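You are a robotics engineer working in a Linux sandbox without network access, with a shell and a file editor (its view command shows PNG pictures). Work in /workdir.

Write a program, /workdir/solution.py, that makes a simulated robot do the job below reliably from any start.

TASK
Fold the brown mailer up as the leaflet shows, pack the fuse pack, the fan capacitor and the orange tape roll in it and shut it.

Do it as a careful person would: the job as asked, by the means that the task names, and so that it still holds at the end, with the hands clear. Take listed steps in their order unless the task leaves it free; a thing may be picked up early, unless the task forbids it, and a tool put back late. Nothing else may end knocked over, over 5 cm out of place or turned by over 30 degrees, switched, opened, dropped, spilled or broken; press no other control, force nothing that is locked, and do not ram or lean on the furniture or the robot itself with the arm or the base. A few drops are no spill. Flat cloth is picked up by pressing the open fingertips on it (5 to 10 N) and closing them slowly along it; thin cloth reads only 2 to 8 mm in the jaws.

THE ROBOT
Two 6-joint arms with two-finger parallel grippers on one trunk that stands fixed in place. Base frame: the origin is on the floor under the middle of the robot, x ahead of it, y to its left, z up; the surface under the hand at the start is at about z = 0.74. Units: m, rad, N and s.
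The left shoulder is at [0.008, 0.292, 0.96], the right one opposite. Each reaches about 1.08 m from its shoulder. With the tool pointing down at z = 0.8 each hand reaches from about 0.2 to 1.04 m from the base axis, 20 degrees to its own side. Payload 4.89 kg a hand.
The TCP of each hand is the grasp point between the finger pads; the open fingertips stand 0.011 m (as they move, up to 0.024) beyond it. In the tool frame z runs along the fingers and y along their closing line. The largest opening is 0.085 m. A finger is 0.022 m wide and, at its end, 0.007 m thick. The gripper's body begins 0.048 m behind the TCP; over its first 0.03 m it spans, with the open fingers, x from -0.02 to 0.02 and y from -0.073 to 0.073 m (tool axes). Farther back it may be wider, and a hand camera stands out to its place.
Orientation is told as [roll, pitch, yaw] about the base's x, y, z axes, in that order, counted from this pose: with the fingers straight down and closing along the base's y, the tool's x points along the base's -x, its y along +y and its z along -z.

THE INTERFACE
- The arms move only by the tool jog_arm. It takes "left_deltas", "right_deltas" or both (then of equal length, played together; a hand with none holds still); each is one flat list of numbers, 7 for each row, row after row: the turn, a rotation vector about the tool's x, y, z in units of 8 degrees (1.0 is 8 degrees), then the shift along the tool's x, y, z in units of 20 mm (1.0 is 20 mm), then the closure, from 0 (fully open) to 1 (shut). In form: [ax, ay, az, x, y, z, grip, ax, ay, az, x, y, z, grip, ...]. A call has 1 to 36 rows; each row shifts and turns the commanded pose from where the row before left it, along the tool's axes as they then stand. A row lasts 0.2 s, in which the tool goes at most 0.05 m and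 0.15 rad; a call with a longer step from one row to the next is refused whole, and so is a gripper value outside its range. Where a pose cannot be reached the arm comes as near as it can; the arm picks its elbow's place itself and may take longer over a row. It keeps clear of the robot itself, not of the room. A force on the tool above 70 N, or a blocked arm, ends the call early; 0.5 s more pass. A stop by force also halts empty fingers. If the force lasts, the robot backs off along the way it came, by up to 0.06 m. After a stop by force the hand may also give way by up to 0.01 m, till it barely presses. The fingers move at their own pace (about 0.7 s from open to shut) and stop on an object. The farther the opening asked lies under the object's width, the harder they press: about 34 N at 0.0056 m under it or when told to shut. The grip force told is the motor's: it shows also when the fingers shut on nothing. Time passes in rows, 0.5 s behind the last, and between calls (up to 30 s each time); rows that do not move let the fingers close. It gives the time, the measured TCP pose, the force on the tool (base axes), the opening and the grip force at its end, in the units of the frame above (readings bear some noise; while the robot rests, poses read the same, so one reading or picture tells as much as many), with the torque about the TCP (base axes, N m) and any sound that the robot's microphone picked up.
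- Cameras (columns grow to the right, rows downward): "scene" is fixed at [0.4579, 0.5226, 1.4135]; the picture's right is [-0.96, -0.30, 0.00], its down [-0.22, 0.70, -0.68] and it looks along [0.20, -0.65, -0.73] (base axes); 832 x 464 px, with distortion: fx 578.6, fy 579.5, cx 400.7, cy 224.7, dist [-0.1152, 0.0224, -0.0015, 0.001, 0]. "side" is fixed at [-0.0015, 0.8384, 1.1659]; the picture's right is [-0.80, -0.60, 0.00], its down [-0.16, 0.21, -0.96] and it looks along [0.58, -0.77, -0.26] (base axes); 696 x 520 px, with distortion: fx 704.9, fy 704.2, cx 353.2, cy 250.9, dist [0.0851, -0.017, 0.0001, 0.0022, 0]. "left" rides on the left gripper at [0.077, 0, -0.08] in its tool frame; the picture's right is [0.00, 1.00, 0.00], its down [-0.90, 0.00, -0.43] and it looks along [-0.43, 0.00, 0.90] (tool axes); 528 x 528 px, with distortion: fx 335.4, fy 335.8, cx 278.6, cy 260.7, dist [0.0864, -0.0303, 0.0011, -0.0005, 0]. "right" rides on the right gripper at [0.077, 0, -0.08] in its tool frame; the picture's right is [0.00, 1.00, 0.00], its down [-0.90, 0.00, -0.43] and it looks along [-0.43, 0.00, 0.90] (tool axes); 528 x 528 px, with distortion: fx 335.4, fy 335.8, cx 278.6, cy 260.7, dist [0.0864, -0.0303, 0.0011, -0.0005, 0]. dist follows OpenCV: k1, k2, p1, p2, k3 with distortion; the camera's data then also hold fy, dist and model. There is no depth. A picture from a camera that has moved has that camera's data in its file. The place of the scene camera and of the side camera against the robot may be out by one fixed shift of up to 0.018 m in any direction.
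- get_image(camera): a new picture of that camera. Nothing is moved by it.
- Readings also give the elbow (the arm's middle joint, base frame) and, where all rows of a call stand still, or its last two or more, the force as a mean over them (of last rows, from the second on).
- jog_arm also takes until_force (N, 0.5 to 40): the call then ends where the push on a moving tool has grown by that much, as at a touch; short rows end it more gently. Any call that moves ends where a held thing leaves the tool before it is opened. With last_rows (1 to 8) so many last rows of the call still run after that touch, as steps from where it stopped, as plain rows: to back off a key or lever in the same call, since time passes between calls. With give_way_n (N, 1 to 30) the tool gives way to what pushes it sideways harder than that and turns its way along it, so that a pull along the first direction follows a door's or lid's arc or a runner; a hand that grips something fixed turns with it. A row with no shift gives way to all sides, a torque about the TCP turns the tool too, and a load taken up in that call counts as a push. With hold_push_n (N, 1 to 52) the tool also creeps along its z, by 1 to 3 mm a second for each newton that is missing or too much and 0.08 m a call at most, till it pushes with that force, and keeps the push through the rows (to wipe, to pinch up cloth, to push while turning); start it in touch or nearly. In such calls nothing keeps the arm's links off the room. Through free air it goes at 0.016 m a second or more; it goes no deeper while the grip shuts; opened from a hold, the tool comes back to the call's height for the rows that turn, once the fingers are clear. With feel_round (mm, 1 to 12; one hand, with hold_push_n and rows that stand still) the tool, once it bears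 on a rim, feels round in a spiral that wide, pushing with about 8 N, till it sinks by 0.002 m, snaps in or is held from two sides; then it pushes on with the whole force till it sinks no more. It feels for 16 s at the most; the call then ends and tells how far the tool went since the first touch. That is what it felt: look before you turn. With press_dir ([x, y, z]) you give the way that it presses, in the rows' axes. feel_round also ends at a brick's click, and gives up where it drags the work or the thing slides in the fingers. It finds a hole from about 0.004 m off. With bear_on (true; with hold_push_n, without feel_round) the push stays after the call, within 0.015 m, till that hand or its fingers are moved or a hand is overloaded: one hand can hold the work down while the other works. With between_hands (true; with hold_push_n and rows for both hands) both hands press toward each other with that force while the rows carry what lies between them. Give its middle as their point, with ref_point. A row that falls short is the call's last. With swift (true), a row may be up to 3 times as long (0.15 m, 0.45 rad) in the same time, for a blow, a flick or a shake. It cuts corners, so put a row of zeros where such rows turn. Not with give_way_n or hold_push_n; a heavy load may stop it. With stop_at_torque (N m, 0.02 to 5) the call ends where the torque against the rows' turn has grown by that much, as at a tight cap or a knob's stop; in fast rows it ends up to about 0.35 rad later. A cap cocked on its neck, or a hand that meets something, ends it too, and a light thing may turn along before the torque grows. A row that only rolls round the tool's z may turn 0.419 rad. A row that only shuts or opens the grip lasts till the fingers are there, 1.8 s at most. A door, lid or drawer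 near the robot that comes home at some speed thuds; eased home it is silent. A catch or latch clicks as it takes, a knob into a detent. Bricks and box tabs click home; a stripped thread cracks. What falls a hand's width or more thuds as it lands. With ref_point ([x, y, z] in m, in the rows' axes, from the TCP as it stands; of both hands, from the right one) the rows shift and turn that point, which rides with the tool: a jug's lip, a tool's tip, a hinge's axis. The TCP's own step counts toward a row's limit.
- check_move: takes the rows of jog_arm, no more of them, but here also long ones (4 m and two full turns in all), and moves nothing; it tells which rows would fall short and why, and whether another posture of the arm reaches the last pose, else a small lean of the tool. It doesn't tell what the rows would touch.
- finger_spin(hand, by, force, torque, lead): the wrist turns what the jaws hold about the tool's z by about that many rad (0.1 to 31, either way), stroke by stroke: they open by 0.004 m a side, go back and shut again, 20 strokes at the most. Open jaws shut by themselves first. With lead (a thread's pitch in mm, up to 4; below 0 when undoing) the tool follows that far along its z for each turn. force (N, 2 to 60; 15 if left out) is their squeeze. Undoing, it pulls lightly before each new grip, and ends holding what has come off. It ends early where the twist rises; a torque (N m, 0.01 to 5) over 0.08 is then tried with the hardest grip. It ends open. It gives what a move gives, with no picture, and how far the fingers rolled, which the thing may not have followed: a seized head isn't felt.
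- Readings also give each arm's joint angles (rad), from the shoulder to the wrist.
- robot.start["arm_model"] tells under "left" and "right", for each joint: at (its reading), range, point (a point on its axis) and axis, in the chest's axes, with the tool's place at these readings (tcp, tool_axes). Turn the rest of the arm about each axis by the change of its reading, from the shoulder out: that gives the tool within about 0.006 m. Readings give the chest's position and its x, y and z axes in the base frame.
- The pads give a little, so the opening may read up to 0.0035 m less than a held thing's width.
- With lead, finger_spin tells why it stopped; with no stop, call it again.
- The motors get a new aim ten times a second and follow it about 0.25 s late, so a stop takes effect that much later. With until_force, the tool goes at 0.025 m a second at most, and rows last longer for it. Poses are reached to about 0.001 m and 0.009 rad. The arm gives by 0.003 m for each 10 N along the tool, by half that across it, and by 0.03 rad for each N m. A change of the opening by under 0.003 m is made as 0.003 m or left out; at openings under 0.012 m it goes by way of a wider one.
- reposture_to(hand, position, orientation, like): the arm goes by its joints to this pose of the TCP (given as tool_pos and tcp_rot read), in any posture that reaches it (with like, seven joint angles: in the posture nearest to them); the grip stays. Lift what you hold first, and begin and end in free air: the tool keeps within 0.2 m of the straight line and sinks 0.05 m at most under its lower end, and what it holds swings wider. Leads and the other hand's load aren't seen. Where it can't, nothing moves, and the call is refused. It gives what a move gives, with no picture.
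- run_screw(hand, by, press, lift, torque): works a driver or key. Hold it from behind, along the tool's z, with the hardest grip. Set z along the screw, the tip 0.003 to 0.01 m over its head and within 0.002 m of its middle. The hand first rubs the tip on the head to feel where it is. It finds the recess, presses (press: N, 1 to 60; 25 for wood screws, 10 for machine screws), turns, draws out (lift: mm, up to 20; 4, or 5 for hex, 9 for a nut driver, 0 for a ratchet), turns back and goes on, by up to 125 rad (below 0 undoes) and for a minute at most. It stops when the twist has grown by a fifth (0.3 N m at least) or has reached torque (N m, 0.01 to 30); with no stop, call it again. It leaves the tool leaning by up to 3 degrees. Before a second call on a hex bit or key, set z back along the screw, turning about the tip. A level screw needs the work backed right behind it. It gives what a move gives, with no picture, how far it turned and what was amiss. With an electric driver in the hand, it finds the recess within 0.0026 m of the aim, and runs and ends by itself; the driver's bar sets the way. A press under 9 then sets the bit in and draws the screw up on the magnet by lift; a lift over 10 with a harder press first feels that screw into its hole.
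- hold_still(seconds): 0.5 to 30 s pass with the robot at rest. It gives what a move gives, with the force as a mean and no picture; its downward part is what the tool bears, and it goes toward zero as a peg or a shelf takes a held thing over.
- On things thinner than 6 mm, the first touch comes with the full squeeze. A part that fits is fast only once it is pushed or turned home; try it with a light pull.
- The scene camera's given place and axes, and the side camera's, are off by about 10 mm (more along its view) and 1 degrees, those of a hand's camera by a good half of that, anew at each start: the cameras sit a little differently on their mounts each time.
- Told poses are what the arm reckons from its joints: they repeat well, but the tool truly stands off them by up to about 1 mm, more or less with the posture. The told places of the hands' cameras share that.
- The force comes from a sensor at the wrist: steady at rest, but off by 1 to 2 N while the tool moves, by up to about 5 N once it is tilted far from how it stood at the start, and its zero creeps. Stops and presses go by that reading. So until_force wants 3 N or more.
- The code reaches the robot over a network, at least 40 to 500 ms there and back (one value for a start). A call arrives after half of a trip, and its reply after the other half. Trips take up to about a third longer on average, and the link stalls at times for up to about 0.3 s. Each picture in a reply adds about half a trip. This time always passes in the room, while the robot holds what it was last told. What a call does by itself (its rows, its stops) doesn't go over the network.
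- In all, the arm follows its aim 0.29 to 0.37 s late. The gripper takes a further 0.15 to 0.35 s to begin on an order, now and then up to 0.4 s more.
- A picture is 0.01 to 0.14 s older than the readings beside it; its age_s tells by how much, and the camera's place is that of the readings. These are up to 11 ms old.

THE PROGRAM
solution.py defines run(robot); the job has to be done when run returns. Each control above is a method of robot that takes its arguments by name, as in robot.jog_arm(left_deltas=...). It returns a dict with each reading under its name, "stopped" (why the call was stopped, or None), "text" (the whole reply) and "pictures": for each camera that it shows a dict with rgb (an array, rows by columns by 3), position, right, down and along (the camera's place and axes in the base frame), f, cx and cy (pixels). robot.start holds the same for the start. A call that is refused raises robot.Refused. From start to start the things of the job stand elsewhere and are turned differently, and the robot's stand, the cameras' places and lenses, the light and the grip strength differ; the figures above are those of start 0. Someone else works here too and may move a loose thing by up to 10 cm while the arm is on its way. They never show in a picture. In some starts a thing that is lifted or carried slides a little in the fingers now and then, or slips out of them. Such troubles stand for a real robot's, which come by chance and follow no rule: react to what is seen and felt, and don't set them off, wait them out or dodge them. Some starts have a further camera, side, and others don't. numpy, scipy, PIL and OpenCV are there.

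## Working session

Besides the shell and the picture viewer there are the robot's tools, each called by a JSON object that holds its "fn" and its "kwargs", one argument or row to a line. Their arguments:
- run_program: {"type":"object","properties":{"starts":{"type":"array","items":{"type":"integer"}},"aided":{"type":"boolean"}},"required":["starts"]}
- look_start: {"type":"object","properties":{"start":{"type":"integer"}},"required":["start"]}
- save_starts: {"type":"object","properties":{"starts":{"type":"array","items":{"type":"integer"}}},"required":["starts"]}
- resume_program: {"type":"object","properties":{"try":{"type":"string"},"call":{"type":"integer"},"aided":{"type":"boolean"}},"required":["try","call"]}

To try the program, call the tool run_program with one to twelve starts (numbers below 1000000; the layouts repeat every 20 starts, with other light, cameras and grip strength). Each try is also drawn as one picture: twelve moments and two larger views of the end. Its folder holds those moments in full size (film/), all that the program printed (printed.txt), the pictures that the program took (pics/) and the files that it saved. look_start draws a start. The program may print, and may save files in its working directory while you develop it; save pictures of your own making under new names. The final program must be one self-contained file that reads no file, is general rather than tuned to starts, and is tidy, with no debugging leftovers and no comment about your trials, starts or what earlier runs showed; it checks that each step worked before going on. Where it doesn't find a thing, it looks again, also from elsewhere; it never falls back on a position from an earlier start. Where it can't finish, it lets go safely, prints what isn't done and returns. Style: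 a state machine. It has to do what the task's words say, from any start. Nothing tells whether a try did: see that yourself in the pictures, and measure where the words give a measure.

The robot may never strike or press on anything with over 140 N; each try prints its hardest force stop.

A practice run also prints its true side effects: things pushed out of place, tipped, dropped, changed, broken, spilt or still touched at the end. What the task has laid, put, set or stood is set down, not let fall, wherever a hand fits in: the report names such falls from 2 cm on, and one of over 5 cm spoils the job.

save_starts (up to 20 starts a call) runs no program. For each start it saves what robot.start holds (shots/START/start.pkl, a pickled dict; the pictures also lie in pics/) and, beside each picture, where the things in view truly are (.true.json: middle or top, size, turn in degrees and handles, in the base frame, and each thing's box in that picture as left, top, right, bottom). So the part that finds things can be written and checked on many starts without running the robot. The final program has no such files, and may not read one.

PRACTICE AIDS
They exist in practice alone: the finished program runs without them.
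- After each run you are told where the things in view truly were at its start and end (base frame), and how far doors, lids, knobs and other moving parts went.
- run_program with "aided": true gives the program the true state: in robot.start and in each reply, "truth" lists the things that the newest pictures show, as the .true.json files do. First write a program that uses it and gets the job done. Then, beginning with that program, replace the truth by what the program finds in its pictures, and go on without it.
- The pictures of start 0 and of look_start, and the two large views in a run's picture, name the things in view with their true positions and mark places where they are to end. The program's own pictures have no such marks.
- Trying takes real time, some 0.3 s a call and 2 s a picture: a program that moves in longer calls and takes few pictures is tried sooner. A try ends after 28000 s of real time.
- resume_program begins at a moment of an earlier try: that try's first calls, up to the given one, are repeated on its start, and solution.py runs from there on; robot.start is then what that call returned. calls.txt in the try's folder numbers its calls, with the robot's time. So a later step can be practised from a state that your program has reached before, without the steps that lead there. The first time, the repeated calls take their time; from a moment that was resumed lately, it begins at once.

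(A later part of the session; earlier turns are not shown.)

View /workdir/v.png

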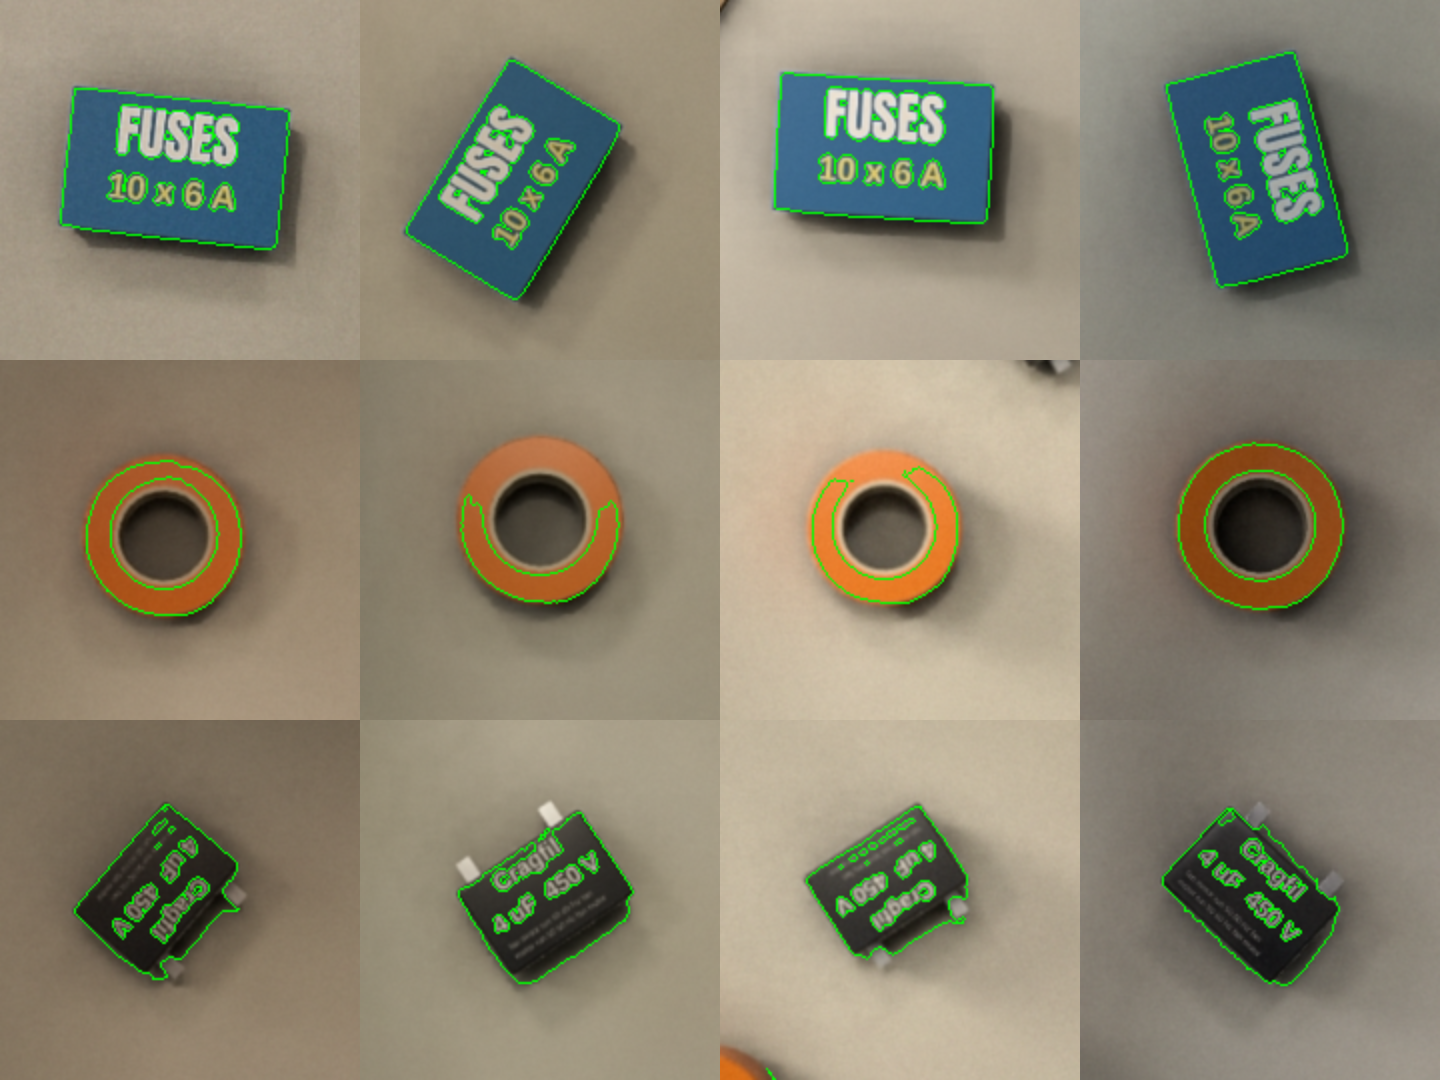

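```bash
cd /workdir/dev; for f in e6 e7 e8 e9 e11 e12 e15; do echo "# $f"; tail -n +1 $f.py | cut -c1-260 | head -12; done; for r in 024 028; do echo == $r; sed -E 's/ +/ /g; s/\[ /[/g; s/ \]/]/g; s/\.[0-9]? / /g; s/\.[0-9]?\]/]/g; s/-0\b/0/g' /workdir/runs/${r}_start3/log.txt | cut -c1-170; done
```

```text
# e6
def run(robot):
    s=Rig(robot); s.frame([0.622,-0.077],-67)
    drag(s,(0.548,0.0),-90)
    D=ori(180,35,90); X=-45; ref=(0,7,24); T=ori(90,45,-90); H=-54
    s.go(left=W((X,-160,60),T,1,ref),right=W((70,20,10),D,1))
    s.go(right=W((70,20,3),D,1));servo(s,'right',(0,0,25),2,'')
    s.go(left=[W((X,-150,-12),T,1,ref),W((X,-120,-12),T,1,ref),W((X,-120,5),T,1,ref)],tag='under')
    def arc2(a): return W((X,H-62*cd(a)+1.5*-sd(a),1.5+62*sd(a)-1.5*cd(a)),ori(90,np.interp(a,[0,30,90,150],[60,65,30,20]),-90),1,ref)
    a0=0
    for A,back in ((20,-10),(30,-10),(40,0),(60,10),(90,30),(110,50),(130,60),(150,80)):
        s.go(left=[arc2(a) for a in range(a0+10,A+1,10)]+[arc2(A)]*3,tag=f'{A}')
        a0=back
# e7
def run(robot):
    s=Rig(robot); s.frame([0.622,-0.077],-67)
    drag(s,(0.548,0.0),-90)
    D=ori(180,35,-90); X=-45; ref=(0,7,24); T=ori(90,45,-90); H=-54
    s.go(left=W((X,-160,60),T,1,ref),right=W((70,20,10),D,1))
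    s.go(right=W((70,20,3),D,1));servo(s,'right',(0,0,25),2,'')
    s.go(left=[W((X,-145,-10),T,1,ref),W((X,-112,-10),T,1,ref),W((X,-112,5),T,1,ref)],tag='under')
    def arc2(a): return W((X,H-55*cd(a)+1.5*-sd(a),1.5+55*sd(a)-1.5*cd(a)),ori(90,np.interp(a,[0,30,60,90,150],[45,50,45,30,20]),-90),1,ref)
    a0=0
    for A,back in ((20,10),(40,10),(60,10),(90,20),(110,40),(130,50),(150,60)):
        s.go(left=[arc2(a) for a in range(a0+10,A+1,10)]+[arc2(A)]*3,tag=f'{A}')
        a0=back
# e8
def run(robot):
    s=Rig(robot); s.frame([0.569,-0.005],-90)
    D=ori(180,35,-90); X=-45; ref=(0,7,24); H=-54
    p=s.tip('right')
    s.go(right=[W(p+V(0,0,30),D,1),W((75,45,30),D,1),W((75,45,10),D,1)]); s.go(right=W((75,45,3),D,1));servo(s,'right',(0,0,25),2,'')
    def arc2(a,r=55): return W((X,H-r*cd(a)+1.5*-sd(a),1.5+r*sd(a)-1.5*cd(a)),ori(90,np.interp(a,[0,30,60,90,150],[45,50,45,30,20]),-90),1,ref)
    s.go(left=[arc2(60,65)])
    def fold(A,t):
        s.go(left=[arc2(a) for a in list(range(70,A,10))+[A]*3],tag=f'{A}')
        if t: s.wait(t)
        s.go(left=[arc2(a) for a in range(A-10,55,-10)]+[arc2(60)]*2,tag='back')
    fold(136,0);fold(136,0);fold(136,30);fold(136,0)
# e9
def run(robot):
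    s=Rig(robot); s.frame([0.58,0.0],-92); s.pic()
    overfold(s); s.pic()
    ear(s,'right',1,1,90); s.go(right=W((200,-20,120),s.pose('right')[1])); ear(s,'right',1,-1,90); s.pic()
    side(s,'right',1)
# e11
def run(robot):
    s=Rig(robot); s.frame([0.58,0.0],-92); s.pic(); s.g['left']=1
    h='right'; sx=1
    def T(t): return aim((sx*sd(t),0,cd(t)),(0,-1,0))
    inner=(1,) if (T(0)[:,1]@V(sx,0,0))<0 else (-1,)
    def at(o,t,c,tau,w=0):
        q,n=chain(sx,o,t,t,c); return touch(q,n,T(tau),w,inner)
    def vee(t,tau,c=45,gap=1):
        w=60
        for _ in range(4):
            k=at(90,t,c,tau,w); outer=k.p+k.R@(V(0,-inner[0]*w/2,tipz(w))-k.ref)
            w=np.clip(w+(94.5+gap-sx*outer[0])/cd(tau),3,80)
# e12
def run(robot):
    s=Rig(robot); s.frame([0.58,0.0],-92); s.pic(); s.g['left']=1
    log(s.r['left_grasp_force'],s.r['left_width'])
    h='right'; sx=1
    def T(t): return aim((sx*sd(t),0,cd(t)),(0,-1,0))
    s.go(right=[W((88,0,110),T(0),1)]*4+[W((88,0,84),T(0),1)],tag='over')
    for z in (78,76,74,72,70,68,66,64):
        s.go(right=[W((88,0,z),T(0),1)]*2,tag=f'z{z}')
        if s.force(h)[2]>38: break
    s.go(right=[W((88,0,130),T(0),1)],tag='up'); s.pic('scene','right')
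# e15
def run(robot):
    s=Rig(robot); s.frame([0.58,0.0],-92); s.pic()
    p,R=s.pose('right'); 
    for dz in (15,30,50,90): s.go(right=W(p+V(0,0,dz),R,ref=(0,0,0)),tag='up')
    s.wait(10); s.pic(); s.wait(20)
== 024
under l: [-29 -33 125] e[0 0 0] F [1 -2 0] [-1 -2 24] F6 B45 |[-1 17 41] -92 t46 
95 l: [-30 69 151] e[0 0 1] F [0 0 0] [0 -1 24] F4 B93 |[-1 57 55] -92 t93 
pinch l: [-29 67 151] e[0 0 0] F [0 0 0] [0 0 23] B95 |[-1 59 55] -92 t95 
off r: [265 105 160] e[0 0 0] F [0 0 1] [-1 0 0] F1 B94 |[-1 60 55] -92 t93 
140 l: [-30 169 100] e[0 1 3] F [2 3 9] [0 1 0] F2 B138 L2 lo-3 |[-1 95 39] -92 t140 
wait F [1 3 9] [0 1 0] F2 B138 L2 lo-3 |[-1 95 39] -92 t140
80 l: [-30 27 149] e[0 0 0] F [0 0 2] [-1 1 0] B80 |[-2 44 55] -92 t80 
down l: [-30 -52 43] e[0 1 0] F [-1 0 3] [0 1 0] F89 B63 |[-1 1 1] -92 t0 
moved l: [-63 76 43] e[1 0 0] F [0 0 3] [0 1 0] F90 B63 |[-35 130 1] -92 t0 
115 l: [-30 -33 38] e[0 0 0] F [-1 0 3] [0 0 0] F120 B64 |[-2 0 1] -92 t0 
wait F [-1 0 2] [0 0 0] F120 B64 |[-2 0 1] -92 t0
90 l: [-30 -54 43] e[0 0 0] F [-1 3 2] [0 0 0] F90 B64 |[-2 0 2] -92 t0 
ear45 r: [120 56 46] e[0 -1 0] F [0 0 2] [0 2 0] F90 B92 rbe10 |[-2 -1 2] -92 t0 
ear90 r: [97 44 53] e[0 1 0] F [-2 -1 5] [1 3 1] F90 B110 L-1 rbe9 ro-1 rt1 |[-2 -1 2] -92 t0 
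ear150 r: [67 51 49] e[0 0 0] F [-1 0 3] [0 2 0] F90 B108 rbe2 rt1 |[-2 -1 1] -92 t0 
ear170 r: [60 57 46] e[0 0 0] F [-1 0 2] [1 1 0] F90 B103 rbe2 rt1 rw2 |[-2 0 2] -92 t0 
wait F [0 0 3] [0 1 0] F90 B103 rbe2 rt1 rw2 |[-2 0 2] -92 t0
back r: [200 54 88] e[0 0 0] F [-1 0 2] [-1 0 0] F90 B75 rt1 rw1 |[-2 0 2] -92 t0 
ear45 r: [119 -38 44] e[0 0 0] F [0 2 1] [0 0 0] F90 B73 rfe39 rt1 rw1 |[-3 1 2] -91 t0 
ear90 r: [96 -22 43] e[0 0 0] F [0 2 0] [1 0 0] F90 B72 rfe83 rt1 rw1 |[-3 1 2] -91 t0 
ear150 r: [67 -28 43] e[0 1 0] F [-1 0 0] [1 1 0] F90 B72 rfe148 rt1 rw1 |[-2 0 2] -92 t0 
ear170 r: [60 -38 43] e[0 0 0] F [0 0 0] [0 1 1] F90 B72 rfe170 rt1 rw1 |[-2 0 2] -92 t0 
wait F [0 0 0] [0 1 0] F90 B72 rfe170 rt1 rw1 |[-2 0 2] -92 t0
back r: [200 -35 83] e[0 -1 0] F [0 0 3] [0 1 0] F90 B72 rfe97 rt1 |[-2 0 2] -92 t0 
tilt l: [-45 -54 81] e[0 0 0] r: [290 0 59] e[0 0 0] F [0 1 0] [0 1 0] F84 B72 lo2 rfe97 rt1 |[-2 0 15] -92 t7 
under r: [235 0 7] e[0 0 0] F [0 0 0] [0 1 0] F84 B72 lo2 rfe97 rt1 |[-2 0 15] -92 t7 
lowered l: [-40 -54 65] e[0 0 0] F [0 0 1] [0 1 0] F90 B72 rfe97 ro2 rt8 ri7 |[-1 0 2] -92 t0 
o40 r: [201 0 92] e[0 0 0] F [0 0 0] [0 1 0] F90 B71 rfe97 rt7 ri-1 rw1 |[-1 0 2] -92 t0 
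o70 r: [122 0 128] e[0 0 0] F [0 0 0] [0 1 0] F90 B71 rfe97 rt7 ri-1 rw1 |[-1 0 2] -92 t0 
o90 r: [63 0 116] e[0 0 0] F [0 1 0] [0 0 0] F90 B71 rfe97 rw1 |[-1 0 2] -92 t0 
open r: [63 0 116] e[0 0 0] F [0 0 0] [0 1 0] F90 B71 rfe97 rt7 ri-1 rw1 |[-1 0 2] -92 t0 
t40 r: [45 0 90] e[0 0 0] F [0 1 0] [0 1 0] F90 B71 rfe97 rt7 ri-1 rw1 |[-1 0 2] -92 t0 
t55 w0.0748 r: [43 0 67] e[0 0 0] F [0 0 0] [0 1 0] F90 B71 rfe97 rt7 ri-1 rw1 |[-1 0 2] -92 t0 
t70 w0.056 r: [53 0 45] e[0 0 0] F [0 0 0] [0 1 0] F90 B71 rfe97 rt7 ri-1 rw1 |[-1 0 2] -92 t0 
t85 w0.0408 r: [73 0 31] e[0 0 0] F [0 0 0] [0 0 0] F90 B71 rfe96 rt7 ri-1 rw1 |[-1 0 2] -92 t0 
t90 w0.0196 r: [80 0 29] e[0 0 0] F [0 1 0] [0 0 0] F90 B71 rfe89 rt7 ri-1 rw1 |[-1 0 2] -92 t0 
shut r: [80 0 29] e[0 0 0] F [2 0 1] [-2 0 0] F90 B71 rfe86 rt7 ri-1 rw1 |[-1 0 2] -92 t0 
0.0068
free r: [103 0 141] e[0 0 0] F [0 0 0] [0 0 0] F90 B71 rfe86 rt7 rw1 |[-1 0 2] -92 t0 
== 028
behind l: [-29 -81 33] e[0 0 0] r: [65 109 33] e[0 0 0] F [0 0 4] [0 0 0] F50 B64 |[-1 0 2] -92 t0 
b90 r: [50 66 59] e[0 0 0] F [0 0 4] [0 1 1] F52 B88 |[-1 0 4] -92 t2 
b135 r: [24 19 48] e[0 0 1] F [0 0 4] [1 4 2] F54 B135 L-2 |[-1 0 5] -92 t4 
b150 r: [22 12 41] e[3 5 5] F [-2 -6 5] [5 14 10] F50 B141 L-9 rbe-7 |[-1 -3 1] -92 t0 
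b155 r: [21 9 39] e[3 5 7] F [-3 -6 5] [9 12 16] F50 B144 L-13 rbe-15 |[-1 -3 1] -92 t0 
b160 r: [20 7 36] e[4 5 10] F [-2 -6 4] [9 10 23] F50 B147 L-18 T-1 rbe-22 |[-1 -3 1] -92 t0 
wait F [-3 -6 5] [10 8 19] F50 B149 L-21 T-1 rbe-30 |[-1 -3 1] -92 t0
back r: [125 95 55] e[0 0 0] F [0 -1 5] [0 0 0] F50 B86 L-8 rbe-14 |[0 0 2] -92 t0 
f90 l: [-29 -53 43] e[0 0 0] F [1 1 2] [0 0 0] F90 B84 L-8 lbe-14 rbe-14 |[0 0 1] -92 t0 
ear44 r: [123 36 21] e[0 0 0] F [0 -1 3] [0 3 -1] F90 B91 L-8 rbe41 |[0 -1 2] -93 t0 
ear90 r: [96 17 22] e[0 0 0] F [0 0 3] [1 2 0] F90 B92 L-8 rbe88 |[0 0 1] -93 t0 
ear150 r: [63 26 24] e[0 0 0] F [-1 0 3] [1 1 0] F90 B80 L-8 rbe142 |[-1 1 1] -92 t0 
ear170 r: [56 36 25] e[0 0 0] F [-1 1 3] [0 0 0] F90 B70 L-8 rbe154 |[-1 1 1] -92 t0 
wait F [-1 0 2] [0 0 0] F90 B70 L-8 rbe154 |[-1 1 1] -92 t0
back r: [202 32 61] e[0 0 0] F [-1 0 3] [0 1 0] F90 B70 lbe-14 rbe88 |[-1 0 1] -92 t0 
ear44 r: [123 -37 41] e[0 0 0] F [0 2 2] [0 0 0] F90 B71 lbe-14 rfe41 rbe88 |[-1 1 2] -91 t0 
ear90 r: [97 -18 41] e[0 0 0] F [-1 1 1] [0 0 0] F90 B71 lbe-14 rfe86 rbe88 |[-1 1 2] -92 t0 
ear150 r: [63 -27 41] e[0 0 0] F [-1 0 1] [0 1 0] F90 B71 lbe-14 rfe149 rbe88 |[-1 0 2] -92 t0 
ear170 r: [56 -36 41] e[0 0 0] F [-1 0 2] [0 1 0] F90 B71 lbe-14 rfe168 rbe88 |[-1 0 1] -92 t0 
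wait F [-1 0 2] [0 1 0] F90 B71 lbe-14 rfe168 rbe88 |[-1 0 1] -92 t0
back r: [202 -32 81] e[0 0 0] F [0 0 1] [0 1 0] F90 B71 lbe-14 rfe96 rbe88 |[0 0 2] -92 t0 
tilt l: [-45 -53 81] e[0 0 -1] r: [290 0 59] e[0 0 0] F [0 1 -1] [0 1 0] F84 B71 L-8 lbe-12 lo2 rfe96 rbe88 |[-1 0 15] -92 t7 
under r: [235 0 7] e[0 0 0] F [0 0 0] [0 2 0] F84 B71 lbe-11 lo2 rfe96 rbe88 |[-1 -1 15] -92 t7 
psi100 r: [166 0 76] e[0 0 1] F [-3 0 0] [3 2 1] F84 B71 lbe-11 rfe96 rbe88 ro42 rt8 ri7 |[-8 -2 10] -93 t6 
in r: [154 0 10] e[0 0 0] F [-1 1 0] [0 1 0] F86 B72 lbe-11 rfe96 rbe88 ro63 rt4 ri3 |[-10 0 12] -92 t6 
lowered l: [-40 -53 65] e[0 0 0] F [-2 0 2] [0 1 0] F90 B72 lbe-11 rfe96 rbe88 ro66 rt1 ri1 |[-3 1 2] -92 t0 
o45 r: [137 0 38] e[0 0 0] F [-1 0 1] [0 1 0] F90 B72 lbe-11 rfe96 rbe89 ro88 rt1 ri1 |[-2 1 2] -92 t0 
o75 r: [111 0 51] e[0 0 0] F [-2 0 0] [2 2 0] F90 B72 lbe-11 rfe96 rbe91 ro90 rt18 ri12 |[-3 1 2] -92 t0 
o89 r: [98 0 52] e[0 0 0] F [-2 1 0] [2 0 0] F90 B72 L-8 rfe96 rbe91 ro90 rt26 ri12 |[-3 0 2] -92 t0 
t55 w0.0736 r: [43 0 68] e[0 0 1] F [-2 0 0] [0 1 2] F90 B72 L-8 rfe96 rbe98 ro90 rt68 ri39 |[-2 0 2] -92 t0 
t70 w0.0584 r: [54 0 45] e[0 0 0] F [0 1 0] [0 0 3] F90 B71 L-8 rfe96 rbe94 ro90 rt63 ri76 |[-1 0 2] -92 t0 
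t85 w0.0413 r: [70 0 36] e[-2 0 5] F [2 1 0] [-6 0 10] F90 B71 L-8 rfe92 rbe89 ro89 rt60 ri103 |[-1 0 2] -92 t0 
t90 w0.0216 r: [78 0 33] e[-2 0 4] F [4 2 0] [-8 0 9] F89 B71 L-8 rfe90 rbe89 ro90 rt58 ri113 |[0 0 2] -92 t0 
shut r: [79 0 33] e[-1 0 3] F [4 2 1] [-6 -1 11] F89 B70 lbe-11 rfe90 rbe90 ro90 rt58 ri116 |[0 0 2] -92 t0 
0.014
free r: [101 0 145] e[0 0 0] F [0 1 1] [0 0 0] F90 B71 L-8 lo1 rfe90 rbe85 ro51 rt34 ri66 |[0 0 3] -92 t1 
```

```bash
cd /workdir; for r in 032 036; do echo == $r; sed -E 's/ +/ /g; s/\[ /[/g; s/ \]/]/g; s/\.[0-9]? / /g; s/\.[0-9]?\]/]/g; s/-0\b/0/g; s/ (l|r)(fe|be|o|t|i)(8[5-9]|9[0-9])//g' /workdir/runs/${r}_start3/log.txt | cut -c1-150; done; head -5 runs/037_start5/calls.txt; tail -3 runs/037_start5/calls.txt; ls runs/037_start5
```

```text
== 032
astride r: [89 5 37] e[0 0 0] F [0 0 0] [0 0 0] F90 B88 L-8 |[-1 0 2] -92 t0 
hold r: [88 4 37] e[0 0 0] F [0 0 0] [0 0 0] F90 B88 L-8 |[-1 0 2] -92 t0 
0.0096 23.0
off l: [-200 -79 149] e[0 0 0] F [0 1 0] [0 1 0] F90 B88 L-8 |[-1 -1 2] -92 t0 
ear44 l: [-124 36 22] e[0 0 1] F [0 4 -1] [0 -1 -1] lbe39 |[-1 -3 2] -90 t0 
ear90 l: [-97 17 23] e[0 0 0] F [0 2 0] [1 0 -1] |[-1 -2 2] -91 t0 
ear150 l: [-63 26 26] e[0 0 1] F [0 0 -1] [1 1 0] B89 lbe149 |[-1 0 2] -92 t0 
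ear170 l: [-57 37 25] e[0 0 0] F [0 0 0] [1 1 0] B89 lbe170 |[-1 0 2] -92 t0 
wait F [0 0 0] [0 1 0] B89 lbe170 |[-1 0 2] -92 t0
back l: [-203 31 62] e[0 0 0] F [1 2 0] [0 0 0] F90 B89 |[-1 0 2] -92 t0 
ear44 l: [-123 -37 40] e[0 0 0] F [0 0 0] [1 2 0] lfe40 |[-1 2 2] -93 t0 
ear90 l: [-96 -17 41] e[0 0 0] F [0 0 0] [1 1 0] |[-1 1 2] -92 t0 
ear150 l: [-64 -26 41] e[0 1 0] F [0 2 0] [1 0 0] F90 lfe146 |[-1 -1 2] -91 t0 
ear170 l: [-57 -36 41] e[0 0 0] F [0 3 -1] [0 0 0] F90 B89 lfe167 |[-1 -2 2] -91 t0 
wait F [0 3 0] [0 0 0] F90 B89 lfe167 |[-1 -2 2] -91 t0
back l: [-203 -31 81] e[0 0 0] F [1 1 -1] [0 0 0] F90 B89 L-8 |[-1 -1 2] -91 t0 
tilt l: [-289 0 59] e[0 0 0] r: [94 -3 63] e[0 0 0] F [1 1 0] [0 1 -1] F90 B89 L-8 |[0 -1 11] -91 t4 
under l: [-236 0 8] e[0 0 0] F [0 2 -1] [0 1 -1] F90 B89 lo1 |[0 -1 11] -91 t4 
psi30 l: [-231 0 48] e[0 0 0] F [0 2 -1] [0 1 -1] F90 B89 lo9 lt5 li4 |[-1 -1 12] -92 t5 
psi60 l: [-206 0 73] e[0 0 0] F [0 2 -2] [0 1 0] F90 B89 lo18 lt9 li8 |[0 -1 13] -91 t5 
psi100 l: [-166 0 75] e[0 0 0] F [-1 1 1] [2 0 -3] F90 B89 lo36 lt14 li13 |[1 -1 8] -91 t3 
in l: [-154 0 10] e[0 0 0] F [-1 1 -1] [1 0 -1] lo58 lt4 li3 |[0 -1 11] -92 t4 
lowered r: [89 -3 61] e[0 0 1] F [0 1 -2] [1 0 0] lo66 lt1 li1 |[-1 0 5] -92 t1 
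o45 l: [-137 0 39] e[0 0 0] F [0 1 -1] [1 0 0] |[-1 0 3] -92 t1 
o75 l: [-111 0 51] e[0 0 0] F [-2 1 -1] [3 0 -1] lt14 li10 |[0 0 3] -92 t1 
o89 l: [-98 0 52] e[0 0 0] F [-1 1 0] [3 0 -2] lt30 li13 |[-1 0 2] -92 t0 
t55 w0.0732 l: [-43 0 67] e[0 0 0] F [0 1 0] [0 0 -1] li9 |[-1 0 2] -92 t0 
t70 w0.0568 l: [-53 0 46] e[0 0 0] F [0 0 0] [1 1 -1] li36 |[-1 0 2] -92 t0 stopped in row 3 (left hand): the held thing left the tool; the commanded 
t70 w0.0568+ l: [-53 0 46] e[0 0 0] F [-1 0 3] [0 1 -1] li36 |[-1 0 2] -92 t0 
t80 w0.0392 l: [-65 0 35] e[0 0 0] F [1 0 2] [0 1 -1] li56 |[-1 0 2] -92 t0 
(82, 15, 28, 3) l: [-81 0 16] e[0 0 1] F [2 0 3] [-1 0 -1] li62 |[-1 0 2] -92 t0 
0.0284 2.9
(85, 15, 20, 2) l: [-83 0 16] e[1 0 1] F [4 0 3] [-3 0 -2] li67 |[-2 -1 2] -92 t0 
0.0268 12.8
(88, 15, 13, 0) l: [-86 0 17] e[1 0 2] F [1 0 5] [-2 0 -1] lt79 |[-2 0 2] -92 t0 
0.02 18.1
(89.5, 16, 10, 0, 1) l: [-90 0 17] e[0 0 1] F [-2 0 4] [2 0 -1] lt71 li109 |[0 0 2] -92 t0 
0.0092 18.6
(89.5, 10, 10, 0, 1) l: [-90 0 17] e[0 0 7] F [-3 -3 16] [3 1 -1] lt72 li108 |[0 0 2] -92 t0 
0.0092 18.3
free l: [-90 0 115] e[0 0 0] F [0 0 -1] [0 0 -1] lt79 li100 |[-1 0 2] -92 t0 
press l: [-87 0 74] e[0 0 10] F [0 -4 23] [0 1 -1] |[-1 0 2] -92 t0 heard: click, click
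up l: [-88 0 100] e[0 0 0] F [0 0 -1] [1 0 0] |[-1 0 2] -92 t0 
== 036
over r: [14 73 207] e[0 0 0] F [0 0 -1] [0 0 0] F90 B89 L-8 lw93 rw94 |[0 -2 2] -92 t0 
pinch r: [14 73 207] e[0 0 0] F [0 0 0] [0 0 0] F90 B89 L-8 lw93 rw94 |[0 -2 2] -92 t0 
T31.666666666666668 r: [14 77 204] e[0 0 1] F [1 2 0] [-1 -1 2] F90 B87 L-11 T28 lw93 rw94 |[1 -1 2] -92 t0 
T63.333333333333336 r: [14 81 195] e[0 -1 2] F [2 3 0] [-1 0 3] F90 B85 L-18 T60 lw93 rw94 |[1 -1 2] -92 t0 
T95 r: [14 88 178] e[0 -1 3] F [2 2 0] [-1 0 2] F90 B85 L-26 T92 lw93 rw94 |[1 -1 2] -92 t0 
wait F [2 2 0] [-1 0 2] F90 B85 L-26 T92 lw93 rw94 |[1 -1 2] -92 t0
ret r: [14 35 198] e[0 0 0] F [0 0 0] [0 1 -1] F90 B90 L-4 T54 lw93 rw94 |[0 -2 2] -92 t0 
out r: [14 -14 239] e[0 0 0] F [0 0 0] [0 1 -2] F90 B90 L-8 T51 lw93 rw94 |[0 -2 2] -92 t0 
off l: [-149 -19 150] e[0 0 0] F [1 1 -1] [0 1 -2] F90 B90 L-8 T51 lw93 rw94 |[0 -2 1] -92 t0 
pin l: [-91 0 74] e[0 0 2] F [0 0 5] [0 1 -1] F90 B90 L-8 T51 lw93 rw94 |[0 -2 1] -92 t0 
servo l: [-118 0 78] e[0 0 6] F [0 -2 16] [0 1 -1] F90 B90 L-8 T51 lw93 rw94 |[0 -2 1] -92 t0 
servo l: [-118 0 77] e[0 0 7] F [0 -3 21] [0 1 -1] F90 B90 L-8 T51 lw93 rw94 |[0 -2 1] -92 t0 
behind r: [44 108 140] e[0 -1 0] F [0 -2 21] [-1 0 1] F90 B90 L-8 T51 lw93 rw94 |[0 -2 1] -92 t0 
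lid100 r: [34 51 157] e[0 0 0] F [0 -2 21] [0 1 1] F90 B91 L6 T51 lw93 rw94 |[0 -2 2] -92 t0 
lid120 r: [25 22 150] e[0 1 0] F [0 -1 21] [1 3 1] F90 B91 L26 T51 lw93 rw94 |[0 -2 2] -92 t0 
lid136 r: [18 1 137] e[0 0 0] F [0 -2 21] [0 2 2] B91 L43 T51 lw93 rw94 |[0 -2 1] -92 t0 
rel r: [18 21 186] e[0 0 0] F [0 -2 21] [0 0 0] F90 B91 L20 T51 lw93 rw94 |[0 -2 2] -92 t0 
open r: [0 0 170] e[0 0 0] F [0 -2 21] [0 -1 2] F90 B91 L20 T51 lw93 rw94 |[0 -2 1] -92 t0 
(45, 50, 30, 45) r: [0 -29 137] e[0 0 0] F [0 -2 21] [0 0 2] F90 B91 L39 T58 lw93 rw94 |[0 -2 1] -92 t0 
(45, 80, 30, 45) r: [0 -27 126] e[0 0 0] F [0 -1 21] [0 0 2] F90 B91 L43 T79 lw93 rw94 |[0 -2 1] -92 t0 
(45, 104, 30, 45) r: [0 -20 121] e[0 0 1] F [0 -1 20] [0 -2 2] F90 B91 L43 T104 lw93 rw94 |[0 -2 1] -92 t0 
(45, 116, 30, 45) r: [0 -16 118] e[0 0 1] F [0 -1 21] [0 -1 2] F90 B90 L45 T117 lw93 rw94 |[0 -2 1] -92 t0 
(30, 114, 30, 42) r: [0 -25 100] e[0 0 1] F [0 -1 21] [0 0 2] F90 B91 L55 T115 lw93 rw94 |[0 -2 1] -92 t0 
(22, 15, 60, 30) r: [0 -13 105] e[0 0 1] F [0 -1 21] [1 1 2] F89 L62 T107 lw93 rw94 |[0 -2 1] -92 t0 
(8, 0) r: [0 -23 87] e[0 0 0] F [0 -1 20] [0 0 2] F89 L79 T99 lw93 rw94 |[0 -2 1] -92 t0 
(0, 0) r: [0 -24 76] e[0 0 0] F [0 -1 21] [0 0 2] F89 L88 T92 lw93 rw94 |[0 -2 1] -92 t0 
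(-2, 0) r: [0 -24 73] e[0 0 0] F [0 -1 20] [0 0 2] F89 L90 T90 lw93 rw94 |[0 -2 1] -92 t0 
wait F [0 -1 20] [0 0 2] F89 L90 T90 lw93 rw94 |[0 -2 1] -92 t0
up r: [0 -24 136] e[0 0 0] F [0 -1 20] [0 0 0] F89 B91 L90 T90 lw93 rw94 |[0 -2 1] -92 t0 
wait F [0 -1 21] [0 0 0] F89 B91 L90 T90 lw93 rw94 |[0 -2 1] -92 t0
wait F [0 2 -1] [0 0 0] L90 lw93 rw94 |[-7 -1 1] -91 t0
1 2.0 s jog_arm
2 2.2 s get_image
3 2.4 s get_image
4 3.9 s jog_arm
5 4.0 s get_image
23 39.9 s get_image
24 41.6 s jog_arm
25 41.7 s get_image
calls.txt
data.pkl
film
film.png
log.txt
pics
printed.txt
solution.py
```

```bash
cd /workdir; grep -H fail runs/037_*/log.txt; grep -h -i -E "refus|reach" runs/037_*/printed.txt runs/037_*/log.txt | cut -c1-300 | head; grep -h -E "drag" runs/021*/log.txt runs/022*/log.txt | cut -c1-200 | head -5; head -c 1500 runs/037_start5/printed.txt
```

```text
runs/037_start11/log.txt:fail left -20
runs/037_start11/log.txt:fail right -20
runs/037_start16/log.txt:fail left -20
runs/037_start16/log.txt:fail right -20
runs/037_start18/log.txt:fail left -20
runs/037_start18/log.txt:fail left -110
runs/037_start18/log.txt:fail right -20
runs/037_start5/log.txt:fail right -20
runs/037_start8/log.txt:fail left -20
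runs/037_start8/log.txt:fail left -110
runs/037_start8/log.txt:fail right -20
runs/037_start9/log.txt:fail left -20
runs/037_start9/log.txt:fail right -20
    if any('out of reach' in e for e in extra): log(s.r['text']); raise RuntimeError('reach '+tag+str(extra))
RuntimeError: reach fan capacitor['right hand out of reach, approached as far as the arm can: row 8 (row 8: joint 3 at its end (1 is at the shoulder); short by 0.033 m and 0.0 rad)']
    if any('out of reach' in e for e in extra): log(s.r['text']); raise RuntimeError('reach '+tag+str(extra))
RuntimeError: reach fan capacitor['right hand out of reach, approached as far as the arm can: row 9 (row 9: joint 3 at its end (1 is at the shoulder); short by 0.028 m and 0.0 rad)']
left hand out of reach, approached as far as the arm can: row 6 (row 6: joint 3 at its end (1 is at the shoulder); short by 0.009 m and 0.017 rad)
right hand out of reach, approached as far as the arm can: row 6 (row 6: joint 3 at its end (1 is at the shoulder); short by 0.011 m and 0.017 rad)
left hand out of reach, approached as far as the arm can: row 5 (row 5: joint 3 at its end (1 is at the shoulder); short by 0.029 m and 0.052 rad)
right hand out of reach, approached as far as the arm can: row 5 (row 5: joint 3 at its end (1 is at the shoulder); short by 0.03 m and 0.052 rad)
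right hand out of reach, approached as far as the arm can: row 8 (row 8: joint 3 at its end (1 is at the shoulder); short by 0.033 m and 0.0 rad)
left hand out of reach, approached as far as the arm can: row 6 (row 6: joint 3 at its end (1 is at the shoulder); short by 0.008 m and 0.017 rad)
dragdown l: [-65.    0.3   3.4] e[0.  0.3 3.4] r: [64.9 -0.1  3.3] e[-0.1 -0.1  3.3] F [0.6 1.9 7.5] [-0.5 -3.1  9. ]  |[0 0 1] -92 t0 
dragged l: [-36.2 -51.9   4. ] e[-1.1  2.1  4. ] r: [ 95.1 -51.3   3.5] e[0.2 2.7 3.5] F [-3.1  3.1  7.3] [1.1 3.7 8.1]  |[ 28 -47   1] -92 t0 
dragdown l: [-64.6  -0.    3.6] e[ 0.4 -0.   3.6] r: [65.2 -0.4  3.4] e[ 0.2 -0.4  3.4] F [-0.3 -0.4  8.6] [-0.1 -2.8  9.9]  |[0 0 1] -92 t0 
dragged l: [-63.   -4.4   4.2] e[-0.2  1.5  4.2] r: [67.  -3.8  3.6] e[-0.2  2.1  3.6] F [-0.5  3.7  6.2] [-0.6  2.4  8.1]  |[ 2 -3  1] -92 t0 
```

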